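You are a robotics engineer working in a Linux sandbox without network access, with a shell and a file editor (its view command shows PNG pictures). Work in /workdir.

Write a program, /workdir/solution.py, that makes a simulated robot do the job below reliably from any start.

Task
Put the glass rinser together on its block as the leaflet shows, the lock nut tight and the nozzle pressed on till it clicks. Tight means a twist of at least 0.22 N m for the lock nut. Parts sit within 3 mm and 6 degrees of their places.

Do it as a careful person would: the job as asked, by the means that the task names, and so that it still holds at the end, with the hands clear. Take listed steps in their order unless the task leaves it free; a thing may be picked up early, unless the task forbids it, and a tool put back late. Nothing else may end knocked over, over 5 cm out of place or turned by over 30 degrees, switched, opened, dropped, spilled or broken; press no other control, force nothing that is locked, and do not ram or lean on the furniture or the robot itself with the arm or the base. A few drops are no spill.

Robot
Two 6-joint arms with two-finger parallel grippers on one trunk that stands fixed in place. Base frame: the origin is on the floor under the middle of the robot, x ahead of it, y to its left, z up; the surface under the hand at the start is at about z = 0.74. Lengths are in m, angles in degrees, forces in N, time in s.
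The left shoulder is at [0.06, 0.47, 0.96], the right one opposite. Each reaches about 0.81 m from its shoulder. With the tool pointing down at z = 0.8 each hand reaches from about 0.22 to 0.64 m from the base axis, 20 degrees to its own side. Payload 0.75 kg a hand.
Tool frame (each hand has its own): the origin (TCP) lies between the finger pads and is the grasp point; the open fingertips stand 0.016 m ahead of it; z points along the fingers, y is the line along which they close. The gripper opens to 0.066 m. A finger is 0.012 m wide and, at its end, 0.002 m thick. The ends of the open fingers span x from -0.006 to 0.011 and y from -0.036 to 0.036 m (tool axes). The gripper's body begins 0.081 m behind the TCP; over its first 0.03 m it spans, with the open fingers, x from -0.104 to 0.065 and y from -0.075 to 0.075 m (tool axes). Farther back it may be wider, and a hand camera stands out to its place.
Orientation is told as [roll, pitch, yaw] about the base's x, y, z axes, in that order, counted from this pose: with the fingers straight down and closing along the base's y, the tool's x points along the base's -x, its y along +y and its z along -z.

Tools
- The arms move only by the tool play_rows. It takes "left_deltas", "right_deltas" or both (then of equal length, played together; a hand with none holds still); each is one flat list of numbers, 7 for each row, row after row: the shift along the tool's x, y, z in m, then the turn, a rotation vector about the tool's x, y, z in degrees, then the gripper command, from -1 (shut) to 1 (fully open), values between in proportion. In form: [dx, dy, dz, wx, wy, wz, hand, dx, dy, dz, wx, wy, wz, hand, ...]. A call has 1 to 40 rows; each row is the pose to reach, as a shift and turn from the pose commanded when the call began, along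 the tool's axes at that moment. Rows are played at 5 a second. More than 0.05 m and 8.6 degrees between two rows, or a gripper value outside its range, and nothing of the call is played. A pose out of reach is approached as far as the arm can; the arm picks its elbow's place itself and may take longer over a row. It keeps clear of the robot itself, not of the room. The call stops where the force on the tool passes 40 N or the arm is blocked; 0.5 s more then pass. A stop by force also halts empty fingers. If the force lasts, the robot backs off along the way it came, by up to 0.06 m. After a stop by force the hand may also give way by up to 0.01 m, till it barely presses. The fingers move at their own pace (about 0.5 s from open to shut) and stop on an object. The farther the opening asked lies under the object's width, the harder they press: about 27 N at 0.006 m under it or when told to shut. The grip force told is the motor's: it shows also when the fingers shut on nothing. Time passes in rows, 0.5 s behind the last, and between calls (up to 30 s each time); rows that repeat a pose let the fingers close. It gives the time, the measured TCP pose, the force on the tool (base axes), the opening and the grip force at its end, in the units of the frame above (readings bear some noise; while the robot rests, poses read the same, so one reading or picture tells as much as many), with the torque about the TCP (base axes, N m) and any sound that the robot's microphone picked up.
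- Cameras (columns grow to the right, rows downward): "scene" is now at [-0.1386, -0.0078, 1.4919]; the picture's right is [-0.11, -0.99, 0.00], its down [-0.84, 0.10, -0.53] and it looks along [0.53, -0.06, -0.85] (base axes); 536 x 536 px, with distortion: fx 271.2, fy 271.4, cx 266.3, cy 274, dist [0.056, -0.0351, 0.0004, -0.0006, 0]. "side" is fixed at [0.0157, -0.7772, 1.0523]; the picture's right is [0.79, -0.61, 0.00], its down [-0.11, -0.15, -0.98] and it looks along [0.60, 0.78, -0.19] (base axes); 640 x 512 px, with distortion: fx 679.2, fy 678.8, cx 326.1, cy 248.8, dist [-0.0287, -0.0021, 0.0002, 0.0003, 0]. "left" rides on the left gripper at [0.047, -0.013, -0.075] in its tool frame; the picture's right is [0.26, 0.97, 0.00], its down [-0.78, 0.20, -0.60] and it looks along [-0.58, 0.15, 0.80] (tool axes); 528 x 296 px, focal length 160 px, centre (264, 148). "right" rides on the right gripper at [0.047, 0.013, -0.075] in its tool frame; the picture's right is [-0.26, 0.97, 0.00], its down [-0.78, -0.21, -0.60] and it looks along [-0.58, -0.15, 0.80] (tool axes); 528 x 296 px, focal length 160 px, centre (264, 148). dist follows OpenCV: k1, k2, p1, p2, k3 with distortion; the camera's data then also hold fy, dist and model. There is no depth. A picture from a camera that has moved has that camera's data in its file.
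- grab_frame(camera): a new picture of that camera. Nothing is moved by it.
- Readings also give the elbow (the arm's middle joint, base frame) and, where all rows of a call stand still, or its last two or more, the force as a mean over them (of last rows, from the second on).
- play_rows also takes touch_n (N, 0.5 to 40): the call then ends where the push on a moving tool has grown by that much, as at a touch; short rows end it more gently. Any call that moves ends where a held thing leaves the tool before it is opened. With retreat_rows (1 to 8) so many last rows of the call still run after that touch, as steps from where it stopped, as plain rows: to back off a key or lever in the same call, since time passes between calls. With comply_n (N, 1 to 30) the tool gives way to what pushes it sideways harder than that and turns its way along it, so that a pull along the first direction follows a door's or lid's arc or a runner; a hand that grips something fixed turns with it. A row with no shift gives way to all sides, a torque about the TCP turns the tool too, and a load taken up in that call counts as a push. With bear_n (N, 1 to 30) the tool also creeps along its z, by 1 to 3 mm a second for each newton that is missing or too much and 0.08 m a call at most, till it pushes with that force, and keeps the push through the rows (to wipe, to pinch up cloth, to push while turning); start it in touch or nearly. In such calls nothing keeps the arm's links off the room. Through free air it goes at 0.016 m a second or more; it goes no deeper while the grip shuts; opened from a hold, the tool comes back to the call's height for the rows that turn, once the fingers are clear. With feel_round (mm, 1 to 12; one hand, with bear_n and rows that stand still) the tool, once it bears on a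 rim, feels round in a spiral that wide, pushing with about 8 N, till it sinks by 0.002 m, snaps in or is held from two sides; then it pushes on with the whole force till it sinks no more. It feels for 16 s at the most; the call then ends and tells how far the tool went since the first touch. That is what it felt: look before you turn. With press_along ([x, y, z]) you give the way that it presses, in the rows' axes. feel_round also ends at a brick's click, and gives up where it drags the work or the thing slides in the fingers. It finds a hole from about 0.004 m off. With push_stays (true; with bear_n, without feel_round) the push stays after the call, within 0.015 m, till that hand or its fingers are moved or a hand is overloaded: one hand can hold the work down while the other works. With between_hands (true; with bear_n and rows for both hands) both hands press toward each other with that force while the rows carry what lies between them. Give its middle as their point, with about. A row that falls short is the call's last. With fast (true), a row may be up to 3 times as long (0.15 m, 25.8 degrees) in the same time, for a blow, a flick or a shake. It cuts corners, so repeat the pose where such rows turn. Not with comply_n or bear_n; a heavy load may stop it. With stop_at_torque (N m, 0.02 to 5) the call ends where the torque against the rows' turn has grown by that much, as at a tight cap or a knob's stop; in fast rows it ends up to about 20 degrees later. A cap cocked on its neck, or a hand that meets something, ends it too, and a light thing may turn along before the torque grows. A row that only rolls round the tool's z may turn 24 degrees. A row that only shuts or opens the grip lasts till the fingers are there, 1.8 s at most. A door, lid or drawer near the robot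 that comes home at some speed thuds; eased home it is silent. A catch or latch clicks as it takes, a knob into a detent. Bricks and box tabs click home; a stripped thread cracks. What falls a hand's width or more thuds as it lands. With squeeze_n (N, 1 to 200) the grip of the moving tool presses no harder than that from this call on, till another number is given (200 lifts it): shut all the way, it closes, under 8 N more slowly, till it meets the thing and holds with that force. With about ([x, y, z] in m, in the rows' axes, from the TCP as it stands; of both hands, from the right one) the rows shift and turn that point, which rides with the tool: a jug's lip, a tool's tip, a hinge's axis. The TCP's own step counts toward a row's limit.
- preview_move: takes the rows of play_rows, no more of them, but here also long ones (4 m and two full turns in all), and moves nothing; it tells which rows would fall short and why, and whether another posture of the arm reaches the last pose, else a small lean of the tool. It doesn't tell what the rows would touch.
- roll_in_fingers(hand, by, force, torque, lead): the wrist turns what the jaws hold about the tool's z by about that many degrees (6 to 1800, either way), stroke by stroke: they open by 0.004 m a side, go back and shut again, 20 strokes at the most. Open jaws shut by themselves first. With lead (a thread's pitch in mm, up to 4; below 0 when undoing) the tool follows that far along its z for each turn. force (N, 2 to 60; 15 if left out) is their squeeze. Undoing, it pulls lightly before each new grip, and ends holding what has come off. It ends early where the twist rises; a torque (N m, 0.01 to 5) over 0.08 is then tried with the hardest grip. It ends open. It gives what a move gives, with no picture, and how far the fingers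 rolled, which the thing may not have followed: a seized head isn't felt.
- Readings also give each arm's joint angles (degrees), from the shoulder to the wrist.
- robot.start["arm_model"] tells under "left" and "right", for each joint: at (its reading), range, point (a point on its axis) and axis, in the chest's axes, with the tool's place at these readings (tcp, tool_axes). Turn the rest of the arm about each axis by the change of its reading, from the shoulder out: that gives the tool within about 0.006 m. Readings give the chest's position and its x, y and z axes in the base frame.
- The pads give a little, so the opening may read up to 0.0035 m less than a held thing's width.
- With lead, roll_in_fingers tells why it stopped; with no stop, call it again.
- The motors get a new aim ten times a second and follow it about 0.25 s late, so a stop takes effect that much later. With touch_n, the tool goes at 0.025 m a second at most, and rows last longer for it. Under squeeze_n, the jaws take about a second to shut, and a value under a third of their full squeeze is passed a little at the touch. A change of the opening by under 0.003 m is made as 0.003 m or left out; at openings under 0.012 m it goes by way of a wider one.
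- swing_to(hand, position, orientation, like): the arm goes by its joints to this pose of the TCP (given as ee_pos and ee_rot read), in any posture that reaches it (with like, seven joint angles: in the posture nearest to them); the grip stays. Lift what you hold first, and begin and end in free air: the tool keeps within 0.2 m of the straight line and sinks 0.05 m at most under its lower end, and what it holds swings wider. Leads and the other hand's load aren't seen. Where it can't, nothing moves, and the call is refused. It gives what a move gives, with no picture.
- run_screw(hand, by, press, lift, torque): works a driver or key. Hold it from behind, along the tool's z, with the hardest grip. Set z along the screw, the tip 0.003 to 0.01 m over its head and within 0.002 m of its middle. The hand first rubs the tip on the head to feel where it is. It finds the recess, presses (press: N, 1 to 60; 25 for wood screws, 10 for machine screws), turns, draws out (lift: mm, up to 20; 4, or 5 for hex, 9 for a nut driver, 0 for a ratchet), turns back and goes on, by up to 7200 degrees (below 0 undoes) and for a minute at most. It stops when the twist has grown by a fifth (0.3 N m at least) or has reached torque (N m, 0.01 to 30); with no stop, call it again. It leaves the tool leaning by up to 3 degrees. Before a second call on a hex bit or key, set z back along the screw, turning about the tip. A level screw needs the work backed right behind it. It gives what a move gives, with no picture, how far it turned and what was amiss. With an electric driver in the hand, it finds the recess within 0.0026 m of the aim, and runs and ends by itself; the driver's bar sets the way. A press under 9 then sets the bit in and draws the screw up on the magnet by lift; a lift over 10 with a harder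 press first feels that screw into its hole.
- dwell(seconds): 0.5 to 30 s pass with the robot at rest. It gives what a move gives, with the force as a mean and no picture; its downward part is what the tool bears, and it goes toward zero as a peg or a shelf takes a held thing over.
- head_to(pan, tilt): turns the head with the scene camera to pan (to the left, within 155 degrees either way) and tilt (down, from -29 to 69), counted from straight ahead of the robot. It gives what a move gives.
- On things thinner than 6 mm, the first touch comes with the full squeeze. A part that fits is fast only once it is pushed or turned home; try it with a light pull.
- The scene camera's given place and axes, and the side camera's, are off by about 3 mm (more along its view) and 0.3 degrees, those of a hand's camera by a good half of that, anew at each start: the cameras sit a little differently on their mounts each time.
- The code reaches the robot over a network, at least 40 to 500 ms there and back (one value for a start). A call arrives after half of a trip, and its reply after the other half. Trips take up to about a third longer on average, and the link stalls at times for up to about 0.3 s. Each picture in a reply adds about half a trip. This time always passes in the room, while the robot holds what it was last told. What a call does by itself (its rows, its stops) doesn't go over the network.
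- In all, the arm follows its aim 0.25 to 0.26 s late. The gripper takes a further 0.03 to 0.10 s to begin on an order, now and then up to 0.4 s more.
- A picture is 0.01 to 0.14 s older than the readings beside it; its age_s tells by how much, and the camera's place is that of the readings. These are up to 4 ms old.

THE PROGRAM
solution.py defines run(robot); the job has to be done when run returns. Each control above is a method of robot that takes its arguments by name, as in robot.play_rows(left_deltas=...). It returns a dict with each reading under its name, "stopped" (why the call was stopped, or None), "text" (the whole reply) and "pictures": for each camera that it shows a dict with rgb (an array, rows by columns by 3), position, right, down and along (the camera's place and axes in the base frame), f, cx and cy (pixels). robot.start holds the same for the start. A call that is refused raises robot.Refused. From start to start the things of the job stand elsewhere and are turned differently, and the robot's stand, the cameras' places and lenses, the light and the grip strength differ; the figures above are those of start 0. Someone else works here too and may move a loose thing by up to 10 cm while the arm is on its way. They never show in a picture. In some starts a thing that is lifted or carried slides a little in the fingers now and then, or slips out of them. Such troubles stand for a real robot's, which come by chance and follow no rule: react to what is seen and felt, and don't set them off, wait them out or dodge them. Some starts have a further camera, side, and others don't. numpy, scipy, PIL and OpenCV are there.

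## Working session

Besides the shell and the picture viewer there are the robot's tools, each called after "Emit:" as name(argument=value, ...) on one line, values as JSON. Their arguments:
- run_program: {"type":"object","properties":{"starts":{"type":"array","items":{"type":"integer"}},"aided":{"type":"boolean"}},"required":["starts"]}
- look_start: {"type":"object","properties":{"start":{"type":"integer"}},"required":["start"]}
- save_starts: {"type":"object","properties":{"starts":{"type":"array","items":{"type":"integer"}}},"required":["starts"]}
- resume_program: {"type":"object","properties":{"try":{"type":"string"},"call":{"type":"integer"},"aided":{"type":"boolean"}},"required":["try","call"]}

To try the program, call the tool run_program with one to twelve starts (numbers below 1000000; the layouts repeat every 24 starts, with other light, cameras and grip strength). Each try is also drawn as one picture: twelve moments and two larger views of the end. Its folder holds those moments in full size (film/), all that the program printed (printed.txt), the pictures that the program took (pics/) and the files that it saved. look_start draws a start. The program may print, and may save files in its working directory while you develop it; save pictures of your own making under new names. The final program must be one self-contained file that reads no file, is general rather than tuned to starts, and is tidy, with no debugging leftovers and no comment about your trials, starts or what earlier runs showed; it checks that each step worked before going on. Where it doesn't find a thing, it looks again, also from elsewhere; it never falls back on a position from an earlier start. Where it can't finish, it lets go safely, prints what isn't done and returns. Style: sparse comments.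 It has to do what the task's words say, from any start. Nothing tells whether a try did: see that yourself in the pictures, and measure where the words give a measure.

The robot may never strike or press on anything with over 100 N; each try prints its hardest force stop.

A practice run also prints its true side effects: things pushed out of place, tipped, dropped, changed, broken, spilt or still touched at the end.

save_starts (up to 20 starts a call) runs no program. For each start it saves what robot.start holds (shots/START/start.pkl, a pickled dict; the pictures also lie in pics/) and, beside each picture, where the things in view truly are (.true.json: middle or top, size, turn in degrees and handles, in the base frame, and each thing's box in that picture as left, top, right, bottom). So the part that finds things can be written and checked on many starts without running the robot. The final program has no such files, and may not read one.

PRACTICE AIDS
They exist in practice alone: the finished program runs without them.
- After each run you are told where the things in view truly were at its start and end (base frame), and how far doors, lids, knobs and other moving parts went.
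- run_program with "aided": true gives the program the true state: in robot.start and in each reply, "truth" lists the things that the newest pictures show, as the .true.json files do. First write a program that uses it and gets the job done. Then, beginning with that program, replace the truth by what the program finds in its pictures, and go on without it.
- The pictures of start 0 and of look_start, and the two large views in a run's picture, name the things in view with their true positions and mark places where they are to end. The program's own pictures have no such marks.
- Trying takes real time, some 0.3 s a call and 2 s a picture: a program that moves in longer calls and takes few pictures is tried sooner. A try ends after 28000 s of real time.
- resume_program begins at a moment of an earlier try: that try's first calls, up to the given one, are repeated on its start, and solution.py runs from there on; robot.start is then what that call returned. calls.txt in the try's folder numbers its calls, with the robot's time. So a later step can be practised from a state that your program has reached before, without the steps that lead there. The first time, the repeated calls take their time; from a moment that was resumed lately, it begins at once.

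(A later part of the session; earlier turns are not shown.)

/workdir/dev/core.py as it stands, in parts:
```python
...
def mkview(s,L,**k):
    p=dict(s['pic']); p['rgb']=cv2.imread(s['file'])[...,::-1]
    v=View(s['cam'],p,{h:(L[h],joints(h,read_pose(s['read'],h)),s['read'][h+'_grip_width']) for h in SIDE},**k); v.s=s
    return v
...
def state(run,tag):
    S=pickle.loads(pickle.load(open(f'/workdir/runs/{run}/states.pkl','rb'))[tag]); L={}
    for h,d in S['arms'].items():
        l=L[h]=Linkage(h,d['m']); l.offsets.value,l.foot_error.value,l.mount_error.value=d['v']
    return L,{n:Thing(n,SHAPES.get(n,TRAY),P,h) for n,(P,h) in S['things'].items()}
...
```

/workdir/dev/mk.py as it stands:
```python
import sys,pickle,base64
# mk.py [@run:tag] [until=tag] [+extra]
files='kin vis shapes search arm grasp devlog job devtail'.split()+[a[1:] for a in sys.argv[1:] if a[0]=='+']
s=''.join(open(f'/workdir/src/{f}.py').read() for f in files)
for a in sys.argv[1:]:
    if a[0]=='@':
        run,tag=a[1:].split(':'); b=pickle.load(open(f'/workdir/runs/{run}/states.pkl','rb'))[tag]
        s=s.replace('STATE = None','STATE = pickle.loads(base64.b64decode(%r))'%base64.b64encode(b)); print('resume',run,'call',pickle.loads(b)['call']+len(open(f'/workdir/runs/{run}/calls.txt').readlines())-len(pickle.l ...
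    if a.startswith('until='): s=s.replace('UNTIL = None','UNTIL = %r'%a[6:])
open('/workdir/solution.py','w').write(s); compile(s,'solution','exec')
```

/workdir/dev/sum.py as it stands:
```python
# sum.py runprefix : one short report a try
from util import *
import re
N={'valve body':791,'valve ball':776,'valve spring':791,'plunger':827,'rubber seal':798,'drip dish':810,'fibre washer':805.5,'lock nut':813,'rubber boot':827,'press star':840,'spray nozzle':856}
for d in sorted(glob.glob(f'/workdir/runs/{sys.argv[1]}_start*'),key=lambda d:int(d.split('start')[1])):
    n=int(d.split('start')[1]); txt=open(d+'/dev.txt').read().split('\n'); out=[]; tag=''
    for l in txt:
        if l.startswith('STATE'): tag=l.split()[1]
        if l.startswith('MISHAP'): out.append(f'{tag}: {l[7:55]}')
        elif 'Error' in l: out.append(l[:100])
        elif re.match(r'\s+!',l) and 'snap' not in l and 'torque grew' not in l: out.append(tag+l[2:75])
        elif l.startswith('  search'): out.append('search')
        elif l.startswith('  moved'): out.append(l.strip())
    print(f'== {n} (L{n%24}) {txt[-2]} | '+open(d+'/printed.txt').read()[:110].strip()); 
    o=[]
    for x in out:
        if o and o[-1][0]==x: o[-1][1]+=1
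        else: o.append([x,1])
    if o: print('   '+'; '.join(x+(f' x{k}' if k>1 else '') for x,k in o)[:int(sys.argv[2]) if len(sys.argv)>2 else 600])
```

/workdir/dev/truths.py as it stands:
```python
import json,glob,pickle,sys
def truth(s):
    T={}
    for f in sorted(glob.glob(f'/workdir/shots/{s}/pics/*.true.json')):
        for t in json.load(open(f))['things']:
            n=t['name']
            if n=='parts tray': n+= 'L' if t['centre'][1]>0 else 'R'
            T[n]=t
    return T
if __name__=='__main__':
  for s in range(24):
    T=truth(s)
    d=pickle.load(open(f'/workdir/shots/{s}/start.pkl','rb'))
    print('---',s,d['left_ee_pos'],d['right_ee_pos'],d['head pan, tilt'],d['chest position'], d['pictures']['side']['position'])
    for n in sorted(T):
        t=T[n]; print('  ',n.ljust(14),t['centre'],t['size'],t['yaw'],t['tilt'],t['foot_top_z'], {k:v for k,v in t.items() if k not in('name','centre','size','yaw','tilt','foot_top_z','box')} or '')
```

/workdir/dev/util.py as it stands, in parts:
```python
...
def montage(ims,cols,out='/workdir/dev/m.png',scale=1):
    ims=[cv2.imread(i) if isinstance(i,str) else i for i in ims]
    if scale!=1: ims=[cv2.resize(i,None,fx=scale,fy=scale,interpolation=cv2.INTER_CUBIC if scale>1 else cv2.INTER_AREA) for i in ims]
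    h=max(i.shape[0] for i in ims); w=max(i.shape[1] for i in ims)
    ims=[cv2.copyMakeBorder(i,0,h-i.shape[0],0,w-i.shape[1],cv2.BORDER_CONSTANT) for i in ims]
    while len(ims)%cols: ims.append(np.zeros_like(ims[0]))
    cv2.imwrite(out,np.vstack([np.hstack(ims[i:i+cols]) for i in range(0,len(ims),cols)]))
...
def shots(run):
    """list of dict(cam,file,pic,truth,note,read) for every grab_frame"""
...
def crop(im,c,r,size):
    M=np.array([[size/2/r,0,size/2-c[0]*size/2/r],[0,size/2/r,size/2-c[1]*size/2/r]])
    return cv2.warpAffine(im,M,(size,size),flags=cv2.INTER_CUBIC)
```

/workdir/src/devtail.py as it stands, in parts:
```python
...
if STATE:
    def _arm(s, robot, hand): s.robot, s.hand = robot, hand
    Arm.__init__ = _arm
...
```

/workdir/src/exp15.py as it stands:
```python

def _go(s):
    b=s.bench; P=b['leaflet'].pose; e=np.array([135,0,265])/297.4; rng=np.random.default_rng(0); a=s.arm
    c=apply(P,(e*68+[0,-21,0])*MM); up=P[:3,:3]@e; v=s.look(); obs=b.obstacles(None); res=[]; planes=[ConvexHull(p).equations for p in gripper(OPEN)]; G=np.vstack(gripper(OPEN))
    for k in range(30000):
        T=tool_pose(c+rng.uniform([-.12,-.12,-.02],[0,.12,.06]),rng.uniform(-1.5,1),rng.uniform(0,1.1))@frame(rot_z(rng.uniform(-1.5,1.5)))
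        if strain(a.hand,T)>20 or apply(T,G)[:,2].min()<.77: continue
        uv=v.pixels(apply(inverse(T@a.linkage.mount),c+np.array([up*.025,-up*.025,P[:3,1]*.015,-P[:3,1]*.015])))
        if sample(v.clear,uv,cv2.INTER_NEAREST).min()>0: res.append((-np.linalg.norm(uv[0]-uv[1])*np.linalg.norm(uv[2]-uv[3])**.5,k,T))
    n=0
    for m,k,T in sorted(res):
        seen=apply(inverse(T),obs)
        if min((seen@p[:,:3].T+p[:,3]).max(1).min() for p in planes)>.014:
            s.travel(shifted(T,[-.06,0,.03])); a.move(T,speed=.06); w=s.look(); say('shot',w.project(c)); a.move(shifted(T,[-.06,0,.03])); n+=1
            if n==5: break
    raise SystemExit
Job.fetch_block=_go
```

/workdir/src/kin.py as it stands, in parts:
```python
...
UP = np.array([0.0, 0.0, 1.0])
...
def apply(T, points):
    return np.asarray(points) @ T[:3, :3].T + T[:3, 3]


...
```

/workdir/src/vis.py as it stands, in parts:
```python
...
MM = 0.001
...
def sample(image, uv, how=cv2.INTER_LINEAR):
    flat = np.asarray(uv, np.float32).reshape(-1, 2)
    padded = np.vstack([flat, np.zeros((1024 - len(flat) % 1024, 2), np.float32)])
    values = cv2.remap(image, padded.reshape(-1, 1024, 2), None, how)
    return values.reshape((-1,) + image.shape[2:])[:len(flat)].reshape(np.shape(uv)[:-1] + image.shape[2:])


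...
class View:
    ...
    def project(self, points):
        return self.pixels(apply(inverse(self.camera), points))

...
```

Emit:
run_program(starts=[72,73,74,75,76,77,78,79,80,81,82,83], aided=true)

```text
start 72: the program ran to its end; ended at 1373 s after 651 calls; force stops 0; side effects: none; picture: runs/028_start72/film.png
truly, at the start (base frame, m): holding block middle [0.502, -0.051, 0.76], turned -92.0 degrees; valve body middle [0.458, 0.085, 0.769], turned -90.0 degrees; valve spring middle [0.523, 0.303, 0.749], turned -96.0 degrees; plunger middle [0.443, 0.169, 0.771], turned 10.0 degrees; rubber seal middle [0.538, 0.157, 0.755], turned -90.0 degrees; drip dish middle [0.599, -0.31, 0.754], turned -92.0 degrees; fibre washer middle [0.538, 0.079, 0.754], turned -90.0 degrees; rubber boot middle [0.437, 0.263, 0.752], turned -60.0 degrees; press star middle [0.482, -0.213, 0.76], turned -92.0 degrees; lock nut middle [0.643, 0.244, 0.75], turned -95.0 degrees; spray nozzle middle [0.469, -0.325, 0.756], turned -92.0 degrees; parts tray middle [0.546, -0.267, 0.751], turned -92.0 degrees; parts tray middle [0.538, 0.155, 0.748], turned -90.0 degrees
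truly, at the end (base frame, m): holding block middle [0.474, -0.041, 0.76], turned -101.0 degrees; valve body middle [0.473, -0.041, 0.791], turned -103.0 degrees; valve spring middle [0.473, -0.042, 0.791], turned -165.0 degrees; plunger middle [0.474, -0.042, 0.827], turned -73.0 degrees; rubber seal middle [0.473, -0.041, 0.798], turned -86.0 degrees; drip dish middle [0.473, -0.042, 0.81], turned -66.0 degrees; fibre washer middle [0.474, -0.041, 0.805], turned -65.0 degrees; rubber boot middle [0.474, -0.042, 0.827], turned -29.0 degrees; press star middle [0.474, -0.046, 0.839], turned -106.0 degrees; lock nut middle [0.473, -0.041, 0.813], turned -128.0 degrees; spray nozzle middle [0.469, -0.325, 0.756], turned -92.0 degrees; parts tray middle [0.546, -0.267, 0.751], turned -92.0 degrees; parts tray middle [0.538, 0.155, 0.748], turned -90.0 degrees

start 73: the program ran to its end; ended at 1219 s after 534 calls; force stops 0; side effects: none; picture: runs/028_start73/film.png
truly, at the start (base frame, m): holding block middle [0.511, 0.049, 0.76], turned -92.0 degrees; valve body middle [0.477, 0.183, 0.769], turned -56.0 degrees; valve ball middle [0.582, 0.268, 0.75], turned -23.0 degrees; valve spring middle [0.558, 0.424, 0.749], turned 87.0 degrees; plunger middle [0.423, 0.304, 0.771], turned 132.0 degrees; rubber seal middle [0.538, 0.257, 0.755], turned -90.0 degrees; drip dish middle [0.594, -0.199, 0.754], turned -88.0 degrees; fibre washer middle [0.538, 0.179, 0.754], turned -90.0 degrees; rubber boot middle [0.396, 0.396, 0.748], turned 135.0 degrees; press star middle [0.47, -0.113, 0.76], turned -88.0 degrees; lock nut middle [0.579, 0.339, 0.75], turned -144.0 degrees; spray nozzle middle [0.465, -0.225, 0.756], turned -88.0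 degrees; parts tray middle [0.538, 0.255, 0.748], turned -90.0 degrees; parts tray middle [0.538, -0.162, 0.751], turned -88.0 degrees
truly, at the end (base frame, m): holding block middle [0.486, 0.042, 0.76], turned -79.0 degrees; valve body middle [0.486, 0.042, 0.791], turned -81.0 degrees; valve ball middle [0.486, 0.042, 0.776], turned -80.0 degrees; valve spring middle [0.485, 0.042, 0.791], turned -7.0 degrees; plunger middle [0.487, 0.041, 0.827], turned 82.0 degrees; rubber seal middle [0.486, 0.042, 0.798], turned -154.0 degrees; drip dish middle [0.487, 0.042, 0.81], turned -53.0 degrees; fibre washer middle [0.487, 0.041, 0.805], turned -62.0 degrees; rubber boot middle [0.486, 0.042, 0.824], turned 73.0 degrees; press star middle [0.487, 0.038, 0.839], turned -92.0 degrees; lock nut middle [0.486, 0.042, 0.813], turned 145.0 degrees; spray nozzle middle [0.487, 0.04, 0.856], turned -62.0 degrees; parts tray middle [0.538, 0.255, 0.748], turned -90.0 degrees; parts tray middle [0.538, -0.162, 0.751], turned -88.0 degrees

start 74: the program ran to its end; ended at 1176 s after 563 calls; force stops 0; side effects: none; picture: runs/028_start74/film.png
truly, at the start (base frame, m): holding block middle [0.483, 0.09, 0.76], turned 11.0 degrees; valve body middle [0.591, 0.405, 0.769], turned 143.0 degrees; valve ball middle [0.495, 0.394, 0.75], turned 151.0 degrees; valve spring middle [0.447, 0.243, 0.753], turned 145.0 degrees; plunger middle [0.653, 0.234, 0.771], turned -23.0 degrees; rubber seal middle [0.538, 0.307, 0.755], turned -90.0 degrees; drip dish middle [0.599, -0.169, 0.754], turned -89.0 degrees; fibre washer middle [0.538, 0.229, 0.754], turned -90.0 degrees; rubber boot middle [0.643, 0.324, 0.752], turned -95.0 degrees;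 press star middle [0.477, -0.079, 0.76], turned -89.0 degrees; lock nut middle [0.468, 0.47, 0.746], turned -30.0 degrees; spray nozzle middle [0.47, -0.191, 0.756], turned -89.0 degrees; parts tray middle [0.544, -0.13, 0.751], turned -89.0 degrees; parts tray middle [0.538, 0.305, 0.748], turned -90.0 degrees
truly, at the end (base frame, m): holding block middle [0.342, 0.008, 0.76], turned 7.0 degrees; valve body middle [0.342, 0.008, 0.791], turned 63.0 degrees; valve ball middle [0.342, 0.007, 0.776], turned 145.0 degrees; valve spring middle [0.342, 0.007, 0.791], turned -163.0 degrees; plunger middle [0.342, 0.009, 0.827], turned -58.0 degrees; rubber seal middle [0.342, 0.008, 0.798], turned -149.0 degrees; drip dish middle [0.342, 0.007, 0.81], turned -38.0 degrees; fibre washer middle [0.342, 0.008, 0.805], turned -59.0 degrees; rubber boot middle [0.342, 0.008, 0.824], turned -148.0 degrees; press star middle [0.341, 0.006, 0.84], turned -87.0 degrees; lock nut middle [0.342, 0.008, 0.813], turned -112.0 degrees; spray nozzle middle [0.342, -0.168, 0.752], turned -72.0 degrees; parts tray middle [0.538, 0.305, 0.748], turned -90.0 degrees; parts tray middle [0.544, -0.13, 0.751], turned -89.0 degrees
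Stopped: the nozzle catches on the plunger. Not done: fit the nozzle, stand the nozzle upright, put the block back

start 75: the program ran to its end; ended at 1262 s after 657 calls; force stops 1, the hardest at 42 N; side effects: none; picture: runs/028_start75/film.png
truly, at the start (base frame, m): holding block middle [0.462, 0.035, 0.76], turned -87.0 degrees; valve body middle [0.629, 0.265, 0.769], turned 142.0 degrees; valve ball middle [0.44, 0.286, 0.75], turned 61.0 degrees; valve spring middle [0.613, 0.202, 0.753], turned -159.0 degrees; plunger middle [0.61, 0.367, 0.771], turned 166.0 degrees; rubber seal middle [0.538, 0.257, 0.755], turned -90.0 degrees; drip dish middle [0.601, -0.216, 0.754], turned -87.0 degrees; fibre washer middle [0.538, 0.179, 0.754], turned -90.0 degrees; rubber boot middle [0.449, 0.419, 0.748], turned -179.0 degrees; press star middle [0.476, -0.13, 0.76], turned -87.0 degrees; lock nut middle [0.616, 0.423, 0.746], turned 20.0 degrees; spray nozzle middle [0.472, -0.242, 0.756], turned -87.0 degrees; parts tray middle [0.544, -0.178, 0.751], turned -87.0 degrees; parts tray middle [0.538, 0.255, 0.748], turned -90.0 degrees
truly, at the end (base frame, m): holding block middle [0.343, 0.007, 0.76], turned -81.0 degrees; valve body middle [0.342, 0.007, 0.791], turned 99.0 degrees; valve ball middle [0.342, 0.006, 0.776], turned 38.0 degrees; valve spring middle [0.343, 0.008, 0.791], turned 143.0 degrees; plunger middle [0.345, -0.159, 0.762], turned 56.0 degrees; rubber seal middle [0.342, 0.007, 0.798], turned -151.0 degrees; drip dish middle [0.342, 0.007, 0.81], turned -34.0 degrees; fibre washer middle [0.342, 0.008, 0.805], turned -63.0 degrees; rubber boot middle [0.347, -0.03, 0.812], turned -95.0 degrees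; press star middle [0.337, -0.15, 0.769], turned 169.0 degrees; lock nut middle [0.342, 0.007, 0.813], turned -54.0 degrees; spray nozzle middle [0.333, -0.14, 0.782], turned -122.0 degrees; parts tray middle [0.538, 0.255, 0.748], turned -90.0 degrees; parts tray middle [0.544, -0.178, 0.751], turned -87.0 degrees
Stopped: the nozzle has not clicked. Not done: fit the nozzle, stand the nozzle upright, put the block back

start 76: the program ran to its end; ended at 905 s after 382 calls; force stops 0; side effects: none; picture: runs/028_start76/film.png
truly, at the start (base frame, m): holding block middle [0.529, 0.097, 0.76], turned 100.0 degrees; valve body middle [0.439, 0.231, 0.769], turned -18.0 degrees; valve ball middle [0.417, 0.315, 0.75], turned 58.0 degrees; valve spring middle [0.498, 0.405, 0.753], turned -155.0 degrees; plunger middle [0.611, 0.34, 0.771], turned -175.0 degrees; rubber seal middle [0.538, 0.307, 0.755], turned -90.0 degrees; drip dish middle [0.593, -0.165, 0.754], turned -90.0 degrees; fibre washer middle [0.538, 0.229, 0.754], turned -90.0 degrees; rubber boot middle [0.472, 0.468, 0.748], turned -173.0 degrees; press star middle [0.472, -0.073, 0.76], turned -90.0 degrees; lock nut middle [0.608, 0.277, 0.75], turned 61.0 degrees; spray nozzle middle [0.463, -0.185, 0.756], turned -90.0 degrees; parts tray middle [0.538, 0.305, 0.748], turned -90.0 degrees; parts tray middle [0.538, -0.125, 0.751], turned -90.0 degrees
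truly, at the end (base frame, m): holding block middle [0.344, 0.011, 0.76], turned 99.0 degrees; valve body middle [0.344, 0.011, 0.791], turned -21.0 degrees; valve ball middle [0.345, 0.009, 0.776], turned -21.0 degrees; valve spring middle [0.36, -0.014, 0.786], turned -156.0 degrees; plunger middle [0.611, 0.34, 0.771], turned -175.0 degrees; rubber seal middle [0.538, 0.307, 0.755], turned -90.0 degrees; drip dish middle [0.593, -0.165, 0.754], turned -90.0 degrees; fibre washer middle [0.538, 0.229, 0.754], turned -90.0 degrees; rubber boot middle [0.472, 0.468, 0.748], turned -173.0 degrees; press star middle [0.472, -0.073, 0.76], turned -90.0 degrees; lock nut middle [0.608, 0.277, 0.75], turned 61.0 degrees; spray nozzle middle [0.463, -0.185, 0.756], turned -90.0 degrees; parts tray middle [0.538, 0.305, 0.748], turned -90.0 degrees; parts tray middle [0.538, -0.125, 0.751], turned -90.0 degrees
Stopped: the spring was not found. Not done: fit the spring, fit the plunger, fit the seal, fit the dish, fit the washer, fit the nut, tighten the nut, fit the boot, fit the star, fit the nozzle, stand the nozzle upright, put the block back

start 77: the program ran to its end; ended at 1270 s after 596 calls; force stops 5, the hardest at 40 N; side effects: gr star is still touched; gr nozzle is still touched; picture: runs/028_start77/film.png
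truly, at the start (base frame, m): holding block middle [0.513, 0.04, 0.76], turned -90.0 degrees; valve body middle [0.488, 0.326, 0.769], turned 147.0 degrees; valve ball middle [0.478, 0.184, 0.75], turned 66.0 degrees; valve spring middle [0.664, 0.255, 0.753], turned 102.0 degrees; plunger middle [0.499, 0.428, 0.767], turned -4.0 degrees; rubber seal middle [0.538, 0.257, 0.755], turned -90.0 degrees; drip dish middle [0.593, -0.206, 0.754], turned -91.0 degrees; fibre washer middle [0.538, 0.179, 0.754], turned -90.0 degrees; rubber boot middle [0.556, 0.424, 0.748], turned -40.0 degrees; press star middle [0.474, -0.112, 0.76], turned -91.0 degrees; lock nut middle [0.63, 0.317, 0.75], turned 158.0 degrees; spray nozzle middle [0.462, -0.223, 0.756], turned -91.0 degrees; parts tray middle [0.539, -0.165, 0.751], turned -91.0 degrees
truly, at the end (base frame, m): holding block middle [0.347, 0.011, 0.76], turned -79.0 degrees; valve body middle [0.347, 0.011, 0.791], turned 98.0 degrees; valve ball middle [0.348, 0.01, 0.776], turned 56.0 degrees; valve spring middle [0.347, 0.011, 0.791], turned 54.0 degrees; plunger middle [0.353, -0.158, 0.767], turned -55.0 degrees; rubber seal middle [0.347, 0.012, 0.798], turned -154.0 degrees; drip dish middle [0.348, 0.011, 0.81], turned -56.0 degrees; fibre washer middle [0.348, 0.012, 0.805], turned -65.0 degrees; rubber boot middle [0.349, 0.017, 0.827], turned -92.0 degrees; press star middle [0.351, -0.16, 0.78], turned -144.0 degrees; lock nut middle [0.347, 0.011, 0.813], turned 103.0 degrees; spray nozzle middle [0.351, -0.159, 0.797], turned -62.0 degrees; parts tray middle [0.539, -0.165, 0.751], turned -91.0 degrees; parts tray middle [0.538, 0.255, 0.748], turned -90.0 degrees
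Stopped: the nozzle catches on the plunger. Not done: fit the nozzle, stand the nozzle upright, put the block back
The hand is not parked: stopped in row 11 (right hand): the force on the tool passed its limit at 40 N (the readings are from after the stop); the commanded pose is now the measured one

start 78: the program ran to its end; ended at 534 s after 217 calls; force stops 0; side effects: none; picture: runs/028_start78/film.png
truly, at the start (base frame, m): holding block middle [0.492, 0.081, 0.76], turned -92.0 degrees; valve body middle [0.458, 0.235, 0.769], turned -90.0 degrees; valve spring middle [0.647, 0.293, 0.753], turned 119.0 degrees; plunger middle [0.419, 0.438, 0.767], turned 61.0 degrees; rubber seal middle [0.538, 0.307, 0.755], turned -90.0 degrees; drip dish middle [0.593, -0.165, 0.754], turned -90.0 degrees; fibre washer middle [0.538, 0.229, 0.754], turned -90.0 degrees; rubber boot middle [0.472, 0.462, 0.748], turned 42.0 degrees; press star middle [0.472, -0.073, 0.76], turned -90.0 degrees; lock nut middle [0.619, 0.404, 0.75], turned 137.0 degrees; spray nozzle middle [0.463, -0.185, 0.756], turned -90.0 degrees; parts tray middle [0.538, -0.125, 0.751], turned -90.0 degrees; parts tray middle [0.538, 0.305, 0.748], turned -90.0 degrees
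truly, at the end (base frame, m): holding block middle [0.344, 0.007, 0.76], turned -86.0 degrees; valve body middle [0.343, 0.007, 0.791], turned -147.0 degrees; valve spring middle [0.33, 0.179, 0.746], turned -137.0 degrees; plunger middle [0.419, 0.438, 0.767], turned 61.0 degrees; rubber seal middle [0.538, 0.307, 0.755], turned -90.0 degrees; drip dish middle [0.593, -0.165, 0.754], turned -90.0 degrees; fibre washer middle [0.538, 0.229, 0.754], turned -90.0 degrees; rubber boot middle [0.472, 0.462, 0.748], turned 42.0 degrees; press star middle [0.472, -0.073, 0.76], turned -90.0 degrees; lock nut middle [0.619, 0.404, 0.75], turned 137.0 degrees; spray nozzle middle [0.463, -0.185, 0.756], turned -90.0 degrees; parts tray middle [0.538, 0.305, 0.748], turned -90.0 degrees; parts tray middle [0.538, -0.125, 0.751], turned -90.0 degrees
Stopped: the spring had to be taken anew. Not done: fit the spring, fit the plunger, fit the seal, fit the dish, fit the washer, fit the nut, tighten the nut, fit the boot, fit the star, fit the nozzle, stand the nozzle upright, put the block back

start 79: the program ran to its end; ended at 1645 s after 754 calls; force stops 0; side effects: none; picture: runs/028_start79/film.png
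truly, at the start (base frame, m): holding block middle [0.487, -0.059, 0.76], turned -83.0 degrees; valve body middle [0.423, 0.098, 0.769], turned -154.0 degrees; valve ball middle [0.62, 0.266, 0.75], turned 92.0 degrees; valve spring middle [0.458, 0.299, 0.746], turned 175.0 degrees; plunger middle [0.417, 0.243, 0.771], turned -34.0 degrees; rubber seal middle [0.538, 0.157, 0.755], turned -90.0 degrees; drip dish middle [0.598, -0.307, 0.754], turned -89.0 degrees; fibre washer middle [0.538, 0.079, 0.754], turned -90.0 degrees; rubber boot middle [0.537, 0.317, 0.748], turned 24.0 degrees; press star middle [0.475, -0.218, 0.76], turned -89.0 degrees; lock nut middle [0.449, 0.182, 0.75], turned -9.0 degrees; spray nozzle middle [0.468, -0.33, 0.756], turned -89.0 degrees; parts tray middle [0.538, 0.155, 0.748], turned -90.0 degrees; parts tray middle [0.542, -0.268, 0.751], turned -89.0 degrees
truly, at the end (base frame, m): holding block middle [0.454, -0.047, 0.76], turned -90.0 degrees; valve body middle [0.453, -0.047, 0.791], turned -149.0 degrees; valve ball middle [0.454, -0.047, 0.776], turned 169.0 degrees; plunger middle [0.452, -0.048, 0.827], turned -58.0 degrees; rubber seal middle [0.453, -0.047, 0.798], turned -79.0 degrees; drip dish middle [0.453, -0.048, 0.81], turned -68.0 degrees; fibre washer middle [0.453, -0.048, 0.805], turned -62.0 degrees; rubber boot middle [0.453, -0.047, 0.824], turned -1.0 degrees; press star middle [0.454, -0.051, 0.84], turned -48.0 degrees; lock nut middle [0.453, -0.047, 0.813], turned -37.0 degrees; spray nozzle middle [0.451, -0.048, 0.856], turned -48.0 degrees; parts tray middle [0.542, -0.268, 0.751], turned -89.0 degrees; parts tray middle [0.538, 0.155, 0.748], turned -90.0 degrees

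start 80: the program ran to its end; ended at 1272 s after 572 calls; force stops 0; side effects: none; picture: runs/028_start80/film.png
truly, at the start (base frame, m): holding block middle [0.503, 0.034, 0.76], turned -92.0 degrees; valve body middle [0.394, 0.426, 0.765], turned -122.0 degrees; valve ball middle [0.487, 0.283, 0.75], turned 151.0 degrees; valve spring middle [0.647, 0.247, 0.753], turned 39.0 degrees; plunger middle [0.508, 0.332, 0.771], turned -113.0 degrees; rubber seal middle [0.538, 0.257, 0.755], turned -90.0 degrees; drip dish middle [0.594, -0.215, 0.754], turned -85.0 degrees; fibre washer middle [0.538, 0.179, 0.754], turned -90.0 degrees; rubber boot middle [0.592, 0.331, 0.752], turned 14.0 degrees; press star middle [0.466, -0.135, 0.76], turned -85.0 degrees; lock nut middle [0.647, 0.3, 0.75], turned -84.0 degrees; spray nozzle middle [0.466, -0.247, 0.756], turned -85.0 degrees; parts tray middle [0.538, 0.255, 0.748], turned -90.0 degrees; parts tray middle [0.536, -0.18, 0.751], turned -85.0 degrees
truly, at the end (base frame, m): holding block middle [0.343, 0.009, 0.76], turned -83.0 degrees; valve body middle [0.343, 0.009, 0.791], turned 154.0 degrees; valve ball middle [0.344, 0.009, 0.776], turned 114.0 degrees; valve spring middle [0.343, 0.01, 0.791], turned 1.0 degrees; plunger middle [0.342, 0.009, 0.827], turned -149.0 degrees; rubber seal middle [0.342, 0.01, 0.798], turned -148.0 degrees; drip dish middle [0.342, 0.009, 0.81], turned -55.0 degrees; fibre washer middle [0.343, 0.01, 0.805], turned -69.0 degrees; rubber boot middle [0.342, 0.009, 0.824], turned -34.0 degrees; press star middle [0.339, 0.008, 0.84], turned -147.0 degrees; lock nut middle [0.343, 0.009, 0.813], turned -143.0 degrees; spray nozzle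 middle [0.338, -0.166, 0.752], turned -63.0 degrees; parts tray middle [0.538, 0.255, 0.748], turned -90.0 degrees; parts tray middle [0.536, -0.18, 0.751], turned -85.0 degrees
Stopped: the nozzle catches on the plunger. Not done: fit the nozzle, stand the nozzle upright, put the block back

start 81: the program ran to its end; ended at 1115 s after 567 calls; force stops 0; side effects: none; picture: runs/028_start81/film.png
truly, at the start (base frame, m): holding block middle [0.511, 0.03, 0.76], turned -87.0 degrees; valve body middle [0.432, 0.182, 0.769], turned 122.0 degrees; valve ball middle [0.409, 0.425, 0.746], turned 173.0 degrees; valve spring middle [0.625, 0.243, 0.753], turned -91.0 degrees; plunger middle [0.594, 0.193, 0.771], turned 133.0 degrees; rubber seal middle [0.538, 0.257, 0.755], turned -90.0 degrees; drip dish middle [0.593, -0.215, 0.754], turned -90.0 degrees; fibre washer middle [0.538, 0.179, 0.754], turned -90.0 degrees; rubber boot middle [0.478, 0.338, 0.752], turned -138.0 degrees; press star middle [0.472, -0.123, 0.76], turned -90.0 degrees; lock nut middle [0.601, 0.293, 0.75], turned -41.0 degrees; spray nozzle middle [0.463, -0.235, 0.756], turned -90.0 degrees; parts tray middle [0.538, 0.255, 0.748], turned -90.0 degrees; parts tray middle [0.538, -0.175, 0.751], turned -90.0 degrees
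truly, at the end (base frame, m): holding block middle [0.476, 0.016, 0.76], turned -80.0 degrees; valve body middle [0.476, 0.016, 0.791], turned 99.0 degrees; valve ball middle [0.475, 0.017, 0.776], turned 118.0 degrees; valve spring middle [0.475, 0.016, 0.791], turned -164.0 degrees; plunger middle [0.477, 0.016, 0.827], turned 100.0 degrees; rubber seal middle [0.475, 0.016, 0.798], turned -154.0 degrees; drip dish middle [0.475, 0.016, 0.81], turned -55.0 degrees; fibre washer middle [0.475, 0.015, 0.805], turned -64.0 degrees; rubber boot middle [0.476, 0.016, 0.824], turned 158.0 degrees; press star middle [0.476, 0.013, 0.84], turned -133.0 degrees; lock nut middle [0.476, 0.016, 0.813], turned -94.0 degrees; spray nozzle middle [0.479, 0.015, 0.856], turned -43.0 degrees; parts tray middle [0.538, 0.255, 0.748], turned -90.0 degrees; parts tray middle [0.538, -0.175, 0.751], turned -90.0 degrees

start 82: the program ran to its end; ended at 1286 s after 627 calls; force stops 1, the hardest at 46 N; side effects: none; picture: runs/028_start82/film.png
truly, at the start (base frame, m): holding block middle [0.489, 0.084, 0.76], turned -92.0 degrees; valve body middle [0.431, 0.257, 0.769], turned -171.0 degrees; valve ball middle [0.413, 0.333, 0.75], turned -90.0 degrees; valve spring middle [0.479, 0.352, 0.753], turned -136.0 degrees; plunger middle [0.466, 0.438, 0.767], turned -138.0 degrees; rubber seal middle [0.538, 0.307, 0.755], turned -90.0 degrees; drip dish middle [0.593, -0.165, 0.754], turned -90.0 degrees; fibre washer middle [0.538, 0.229, 0.754], turned -90.0 degrees; rubber boot middle [0.606, 0.311, 0.752], turned -24.0 degrees; press star middle [0.472, -0.073, 0.76], turned -90.0 degrees; lock nut middle [0.568, 0.406, 0.75], turned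 163.0 degrees; spray nozzle middle [0.463, -0.185, 0.756], turned -90.0 degrees; parts tray middle [0.538, 0.305, 0.748], turned -90.0 degrees; parts tray middle [0.538, -0.125, 0.751], turned -90.0 degrees
truly, at the end (base frame, m): holding block middle [0.344, 0.011, 0.76], turned -88.0 degrees; valve body middle [0.345, 0.01, 0.791], turned 151.0 degrees; valve ball middle [0.343, 0.01, 0.776], turned -124.0 degrees; valve spring middle [0.345, 0.01, 0.791], turned -180.0 degrees; plunger middle [0.348, -0.157, 0.761], turned 138.0 degrees; rubber seal middle [0.345, 0.01, 0.798], turned -151.0 degrees; drip dish middle [0.345, 0.011, 0.81], turned -30.0 degrees; fibre washer middle [0.344, 0.011, 0.805], turned -63.0 degrees; rubber boot middle [0.343, -0.002, 0.827], turned -52.0 degrees; press star middle [0.359, -0.153, 0.77], turned -66.0 degrees; lock nut middle [0.345, 0.01, 0.813], turned 2.0 degrees; spray nozzle middle [0.367, -0.141, 0.781], turned -63.0 degrees; parts tray middle [0.537, 0.305, 0.748], turned -90.0 degrees; parts tray middle [0.538, -0.125, 0.751], turned -90.0 degrees
Stopped: the nozzle catches on the plunger. Not done: fit the nozzle, stand the nozzle upright, put the block back

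start 83: the program ran to its end; ended at 344 s after 147 calls; force stops 0; side effects: none; picture: runs/028_start83/film.png
truly, at the start (base frame, m): holding block middle [0.513, -0.01, 0.76], turned -90.0 degrees; valve body middle [0.643, 0.174, 0.769], turned 122.0 degrees; valve spring middle [0.637, 0.304, 0.753], turned 44.0 degrees; plunger middle [0.574, 0.272, 0.771], turned 20.0 degrees; rubber seal middle [0.538, 0.207, 0.755], turned -90.0 degrees; drip dish middle [0.588, -0.26, 0.754], turned -86.0 degrees; fibre washer middle [0.538, 0.129, 0.754], turned -90.0 degrees; rubber boot middle [0.475, 0.312, 0.752], turned -155.0 degrees; press star middle [0.461, -0.177, 0.76], turned -86.0 degrees; lock nut middle [0.607, 0.365, 0.746], turned 61.0 degrees; spray nozzle middle [0.46, -0.289, 0.756], turned -86.0 degrees; parts tray middle [0.531, -0.224, 0.751], turned -86.0 degrees
truly, at the end (base frame, m): holding block middle [0.343, 0.001, 0.76], turned -94.0 degrees; valve body middle [0.342, 0.169, 0.765], turned 48.0 degrees; valve spring middle [0.637, 0.304, 0.753], turned 44.0 degrees; plunger middle [0.574, 0.272, 0.771], turned 20.0 degrees; rubber seal middle [0.538, 0.207, 0.755], turned -90.0 degrees; drip dish middle [0.588, -0.26, 0.754], turned -86.0 degrees; fibre washer middle [0.538, 0.129, 0.754], turned -90.0 degrees; rubber boot middle [0.475, 0.312, 0.752], turned -155.0 degrees; press star middle [0.461, -0.177, 0.76], turned -86.0 degrees; lock nut middle [0.607, 0.365, 0.746], turned 61.0 degrees; spray nozzle middle [0.46, -0.289, 0.756], turned -86.0 degrees; parts tray middle [0.531, -0.224, 0.751], turned -86.0 degrees; parts tray middle [0.538, 0.205, 0.748], turned -90.0 degrees
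Stopped: the body catches on the block. Not done: fit the body, fit the ball, fit the spring, fit the plunger, fit the seal, fit the dish, fit the washer, fit the nut, tighten the nut, fit the boot, fit the star, fit the nozzle, stand the nozzle upright, put the block back
```

```bash
cd /workdir/dev; python3 sum.py 028 330; grep -H "SEATED? boot" ../runs/028*/dev.txt | sed 's/.*start//; s/.dev.txt.*high//' | cut -c1-70
```

```text
== 72 (L0) wall 1461 sim 1373.2 | 
   body_held: the body catches on the block; body_held+: the body catches on the block; nozzle: the nozzle has been moved; put_the_block_back ! 646 right hand out of reach, approached as far as the arm can: row 31 
== 73 (L1) wall 1241 sim 1219.0 | 
   search; put_the_block_back ! 529 left hand out of reach, approached as far as the arm can: row 31 (
== 74 (L2) wall 1279 sim 1175.5 | Stopped: the nozzle catches on the plunger. Not done: fit the nozzle, stand the nozzle upright, put the block
   spring_held: the spring catches on the body; nut: the nut has been moved; nozzle_held: the nozzle catches on the plunger; nozzle_held+: the nozzle catches on the plunger; nozzle_held++: the nozzle catches on the plunger; nozzle_held+++: the nozzle catches on the plunger; nozzle_held++++: the nozzle catches on the plunger
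== 75 (L3) wall 1535 sim 1261.9 | Stopped: the nozzle has not clicked. Not done: fit the nozzle, stand the nozzle upright, put the block back
   click: the nozzle has not clicked; click+: the nozzle has not clicked; click++: the nozzle has not clicked; click+++: the nozzle has not clicked; click++++: the nozzle has not clicked; click++++ ! 652 stopped in row 27 (right hand): the force on the tool passed its l; click++++: stopped in row 27 (right hand): the force on the
== 76 (L4) wall 820 sim 904.6 | Stopped: the spring was not found. Not done: fit the spring, fit the plunger, fit the seal, fit the dish, fit
   search x3; spring_held: the spring catches on the body; spring_held+: the spring is not in its place; search x6; spring_held+: the spring lies out of reach; spring_held+: the spring has been moved; search x8; spring_held+: the spring was not found
== 77 (L5) wall 1438 sim 1269.9 | Stopped: the nozzle catches on the plunger. Not done: fit the nozzle, stand the nozzle upright, put the block
   search; body_held: the body catches on the block; nozzle_held: the nozzle catches on the plunger; nozzle_held+: the nozzle catches on the plunger; click: the nozzle has not clicked; nozzle_held+++: the nozzle catches on the plunger; nozzle_held++++: the nozzle catches on the plunger; nozzle_held++++ ! 584 stopped in row 24 (righ
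== 78 (L6) wall 549 sim 534.1 | Stopped: the spring had to be taken anew. Not done: fit the spring, fit the plunger, fit the seal, fit the dis
   spring: the spring has been moved x2; spring: the spring had to be taken anew x3
== 79 (L7) wall 1801 sim 1644.5 | 
   spring_held: the spring catches on the body; dish ! 261 stopped in row 5 (right hand): the held thing left the tool; the c; dish: stopped in row 5 (right hand): the held thing le; search; star_held: the star is not in its place; search x8; star_held: the star was not found; nozzle_held: the nozzle catches on the plunger; click: 
== 80 (L8) wall 1413 sim 1271.5 | Stopped: the nozzle catches on the plunger. Not done: fit the nozzle, stand the nozzle upright, put the block
   nozzle_held: the nozzle catches on the plunger; nozzle_held+: the nozzle catches on the plunger; nozzle_held++: the nozzle catches on the plunger; nozzle_held+++: the nozzle catches on the plunger; nozzle_held++++: the nozzle catches on the plunger
== 81 (L9) wall 1247 sim 1115.4 | 
   nozzle_held: the nozzle catches on the plunger; nozzle_held+: the nozzle catches on the plunger; click: the nozzle is not in its place; put_the_block_back ! 562 left hand out of reach, approached as far as the arm can: row 31 (
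== 82 (L10) wall 1502 sim 1286.3 | Stopped: the nozzle catches on the plunger. Not done: fit the nozzle, stand the nozzle upright, put the block
   body_held: the body catches on the block; click: the nozzle has not clicked; nozzle_held+: the nozzle catches on the plunger; click+: the nozzle has not clicked; click++: the nozzle has not clicked; nozzle_held++++: the nozzle catches on the plunger; nozzle_held++++ ! 622 stopped in row 25 (right hand): the force on the tool pas
== 83 (L11) wall 412 sim 343.5 | Stopped: the body catches on the block. Not done: fit the body, fit the ball, fit the spring, fit the plunger,
   body_held: the body catches on the block; body_held+: the body catches on the block; body_held++: the body catches on the block; body_held+++: the body catches on the block; body_held++++: the body catches on the block
72 0.5132 at [345   5 827] err [-1.  -2.6  0.5] tilt 5/5
73 1.917 at [347   6 826] err [-6.5  3.1  2.7] tilt 6/9
74 -0.2063 at [342   8 826] err [ 0.  -0.9  0.8] tilt 4/7
75 0.6492 at [344   8 827] err [-0.   1.9  0.6] tilt 3/0
77 0.9552 at [347  12 827] err [-1.8 -0.   0.9] tilt 3/4
79 0.04564 at [342   1 827] err [ 1.4  0.5 -0. ] tilt 3/4
80 0.2587 at [343   9 826] err [-0.4  0.1  1.2] tilt 6/8
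81 -0.01254 at [347   9 827] err [-3.4  1.1 -0. ] tilt 1/1
82 1.487 at [344  11 827] err [ 0.3 -1.1  1.4] tilt 4/0
```

```bash
cd /workdir/dev; python3 - <<'E'
from core import *
ims=[]
for r in (72,73,81):
    run=f'028_start{r}'; L,_=state(run,'stand_the_nozzle_upright')
    s=[s for s in shots(run) if s['note'].get('tag')=='stand_the_nozzle_upright'][0]
    v=mkview(s,L); c=v.project(np.array(s['truth']['rubber boot']['centre'])+UP*.005); b=crop(cv2.imread(s['file']),c,36,330); ims.append((255*(b/255.)**.6).astype(np.uint8))
montage(ims,3)
E
```

```text
(no output)
```

View /workdir/dev/m.png

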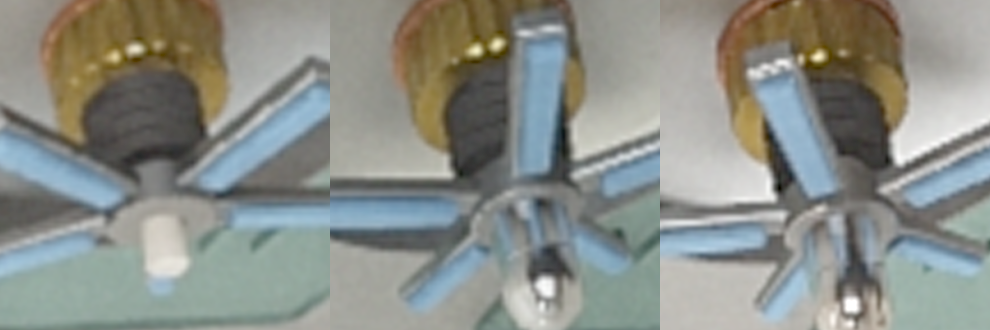

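```bash
cd /workdir/src; sed -i 's/(e\*68+\[0,-21,0\])/(e*42+[0,160,0])/; s/if n==5: break/if n==10: break/; s/up\*.025,-up\*.025/up*.018,-up*.018/' exp15.py; python3 ../dev/mk.py @025_start60:bring_the_block_within_reach +exp15
```

```text
resume 025_start60 call 34
```

Emit:
resume_program(try="025_start60", call=34, aided=true)

```text
start 60: the program ran to its end; ended at 78 s after 2 calls; force stops 0; side effects: none; picture: runs/029_start60/film.png
truly, at the start (base frame, m): holding block middle [0.496, -0.068, 0.76], turned -85.0 degrees; valve body middle [0.454, 0.323, 0.765], turned -111.0 degrees; valve ball middle [0.492, 0.159, 0.75], turned 134.0 degrees; valve spring middle [0.563, 0.229, 0.753], turned 156.0 degrees; plunger middle [0.527, 0.314, 0.767], turned 16.0 degrees; rubber seal middle [0.538, 0.157, 0.755], turned -90.0 degrees; drip dish middle [0.593, -0.315, 0.754], turned -90.0 degrees; fibre washer middle [0.538, 0.079, 0.754], turned -90.0 degrees; rubber boot middle [0.511, 0.259, 0.752], turned -90.0 degrees; press star middle [0.472, -0.223, 0.76], turned -90.0 degrees; lock nut middle [0.648, 0.216, 0.75], turned 85.0 degrees; spray nozzle middle [0.463, -0.335, 0.756], turned -90.0 degrees; parts tray middle [0.538, 0.155, 0.748], turned -90.0 degrees; parts tray middle [0.538, -0.275, 0.751], turned -90.0 degrees
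truly, at the end (base frame, m): holding block middle [0.496, -0.068, 0.76], turned -85.0 degrees; valve body middle [0.454, 0.323, 0.765], turned -111.0 degrees; valve ball middle [0.492, 0.159, 0.75], turned 134.0 degrees; valve spring middle [0.563, 0.229, 0.753], turned 156.0 degrees; plunger middle [0.527, 0.314, 0.767], turned 16.0 degrees; rubber seal middle [0.538, 0.157, 0.755], turned -90.0 degrees; drip dish middle [0.593, -0.315, 0.754], turned -90.0 degrees; fibre washer middle [0.538, 0.079, 0.754], turned -90.0 degrees; rubber boot middle [0.511, 0.259, 0.752], turned -90.0 degrees; press star middle [0.472, -0.223, 0.76], turned -90.0 degrees; lock nut middle [0.648, 0.216, 0.75], turned 85.0 degrees; spray nozzle middle [0.463, -0.335, 0.756], turned -90.0 degrees; parts tray middle [0.538, 0.155, 0.748], turned -90.0 degrees; glass rinser leaflet middle [0.815, -0.038, 0.873], turned -95.0 degrees; parts tray middle [0.538, -0.275, 0.751], turned -90.0 degrees
CRASH
```

```bash
cd /workdir/dev; cat > leaf.py <<'E'
from core import *
L,T=state('025_start60','bring_the_block_within_reach'); P=T['leaflet'].pose; e=np.array([135,0,265])/297.4; ims=[]
u,w=np.meshgrid(np.linspace(25,-25,750),np.linspace(22,-22,660))
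X=apply(P,((42+w[...,None])*e+np.stack([0*u,u+160,0*u],-1))*MM)
for s in shots('029_start60')[1:]:
    v=mkview(s,L); ims.append(sample(v.rgb[...,::-1].copy(),v.project(X),cv2.INTER_CUBIC).clip(0))
g=lambda i:cv2.GaussianBlur(i.mean(2),(0,0),4); out=[]; mask=np.zeros((660,750),np.uint8); mask[120:540,120:630]=1
for i in ims:
    try:
        W=np.eye(2,3,dtype=np.float32); c,W=cv2.findTransformECC(g(ims[0]),g(i),W,cv2.MOTION_AFFINE,(3,200,1e-6),mask,1); print(round(c,3),end=' ')
        if c>.97: out.append(cv2.warpAffine(i,W,(750,660),flags=cv2.INTER_CUBIC|cv2.WARP_INVERSE_MAP,borderMode=cv2.BORDER_REPLICATE))
    except Exception: pass
m=np.mean(out,0); m=m+1.5*(m-cv2.GaussianBlur(m,(0,0),5)); lo,hi=np.percentile(m[200:450,250:500],[.5,99.5])
cv2.imwrite('m.png',np.clip(255*(m-lo)/(hi-lo),0,255).astype(np.uint8))
E
python3 leaf.py
```

```text
numpy/_core/fromnumeric.py:3860: RuntimeWarning: Mean of empty slice.
  return _methods._mean(a, axis=axis, dtype=dtype,
numpy/_core/_methods.py:144: RuntimeWarning: invalid value encountered in scalar divide
  ret = ret.dtype.type(ret / rcount)
Traceback (most recent call last):
  File "/workdir/dev/leaf.py", line 13, in <module>
    m=np.mean(out,0); m=m+1.5*(m-cv2.GaussianBlur(m,(0,0),5)); lo,hi=np.percentile(m[200:450,250:500],[.5,99.5])
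                                                                     ~~~~~~~~~~~~~^^^^^^^^^^^^^^^^^^^^^^^^^^^^^^
IndexError: index -1 is out of bounds for axis 0 with size 0
```

View /workdir/dev/m.png

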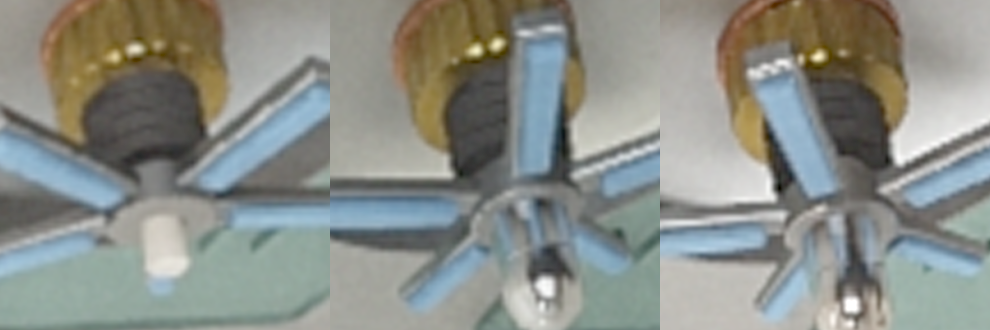

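```bash
cd /workdir/src; tail -3 ../runs/029_start60/dev.txt | head -1; sed -i 's/s.robot, s.hand = robot, hand/s.robot, s.hand, s.snapped = robot, hand, False/' devtail.py; python3 ../dev/mk.py @025_start60:bring_the_block_within_reach +exp15; sed -i 's/029_/030_/' ../dev/leaf.py
```

```text
AttributeError: 'Arm' object has no attribute 'snapped'
resume 025_start60 call 34
```

Emit:
resume_program(try="025_start60", call=34, aided=true)

```text
start 60: the program ran to its end; ended at 178 s after 44 calls; force stops 0; side effects: none; picture: runs/030_start60/film.png
truly, at the start (base frame, m): holding block middle [0.496, -0.068, 0.76], turned -85.0 degrees; valve body middle [0.454, 0.323, 0.765], turned -111.0 degrees; valve ball middle [0.492, 0.159, 0.75], turned 134.0 degrees; valve spring middle [0.563, 0.229, 0.753], turned 156.0 degrees; plunger middle [0.527, 0.314, 0.767], turned 16.0 degrees; rubber seal middle [0.538, 0.157, 0.755], turned -90.0 degrees; drip dish middle [0.593, -0.315, 0.754], turned -90.0 degrees; fibre washer middle [0.538, 0.079, 0.754], turned -90.0 degrees; rubber boot middle [0.511, 0.259, 0.752], turned -90.0 degrees; press star middle [0.472, -0.223, 0.76], turned -90.0 degrees; lock nut middle [0.648, 0.216, 0.75], turned 85.0 degrees; spray nozzle middle [0.463, -0.335, 0.756], turned -90.0 degrees; parts tray middle [0.538, 0.155, 0.748], turned -90.0 degrees; parts tray middle [0.538, -0.275, 0.751], turned -90.0 degrees
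truly, at the end (base frame, m): holding block middle [0.496, -0.068, 0.76], turned -85.0 degrees; valve body middle [0.454, 0.323, 0.765], turned -111.0 degrees; valve ball middle [0.492, 0.159, 0.75], turned 134.0 degrees; valve spring middle [0.563, 0.229, 0.753], turned 156.0 degrees; plunger middle [0.527, 0.314, 0.767], turned 16.0 degrees; rubber seal middle [0.538, 0.157, 0.755], turned -90.0 degrees; drip dish middle [0.593, -0.315, 0.754], turned -90.0 degrees; fibre washer middle [0.538, 0.079, 0.754], turned -90.0 degrees; rubber boot middle [0.511, 0.259, 0.752], turned -90.0 degrees; press star middle [0.472, -0.223, 0.76], turned -90.0 degrees; lock nut middle [0.648, 0.216, 0.75], turned 85.0 degrees; spray nozzle middle [0.463, -0.335, 0.756], turned -90.0 degrees; parts tray middle [0.538, 0.155, 0.748], turned -90.0 degrees; glass rinser leaflet middle [0.815, -0.038, 0.873], turned -95.0 degrees; parts tray middle [0.538, -0.275, 0.751], turned -90.0 degrees
```

```bash
cd /workdir/dev; python3 leaf.py 2>&1 | tail -2
```

```text
1.0 0.782 0.587 0.955 0.942 0.744 0.534 0.549 
```

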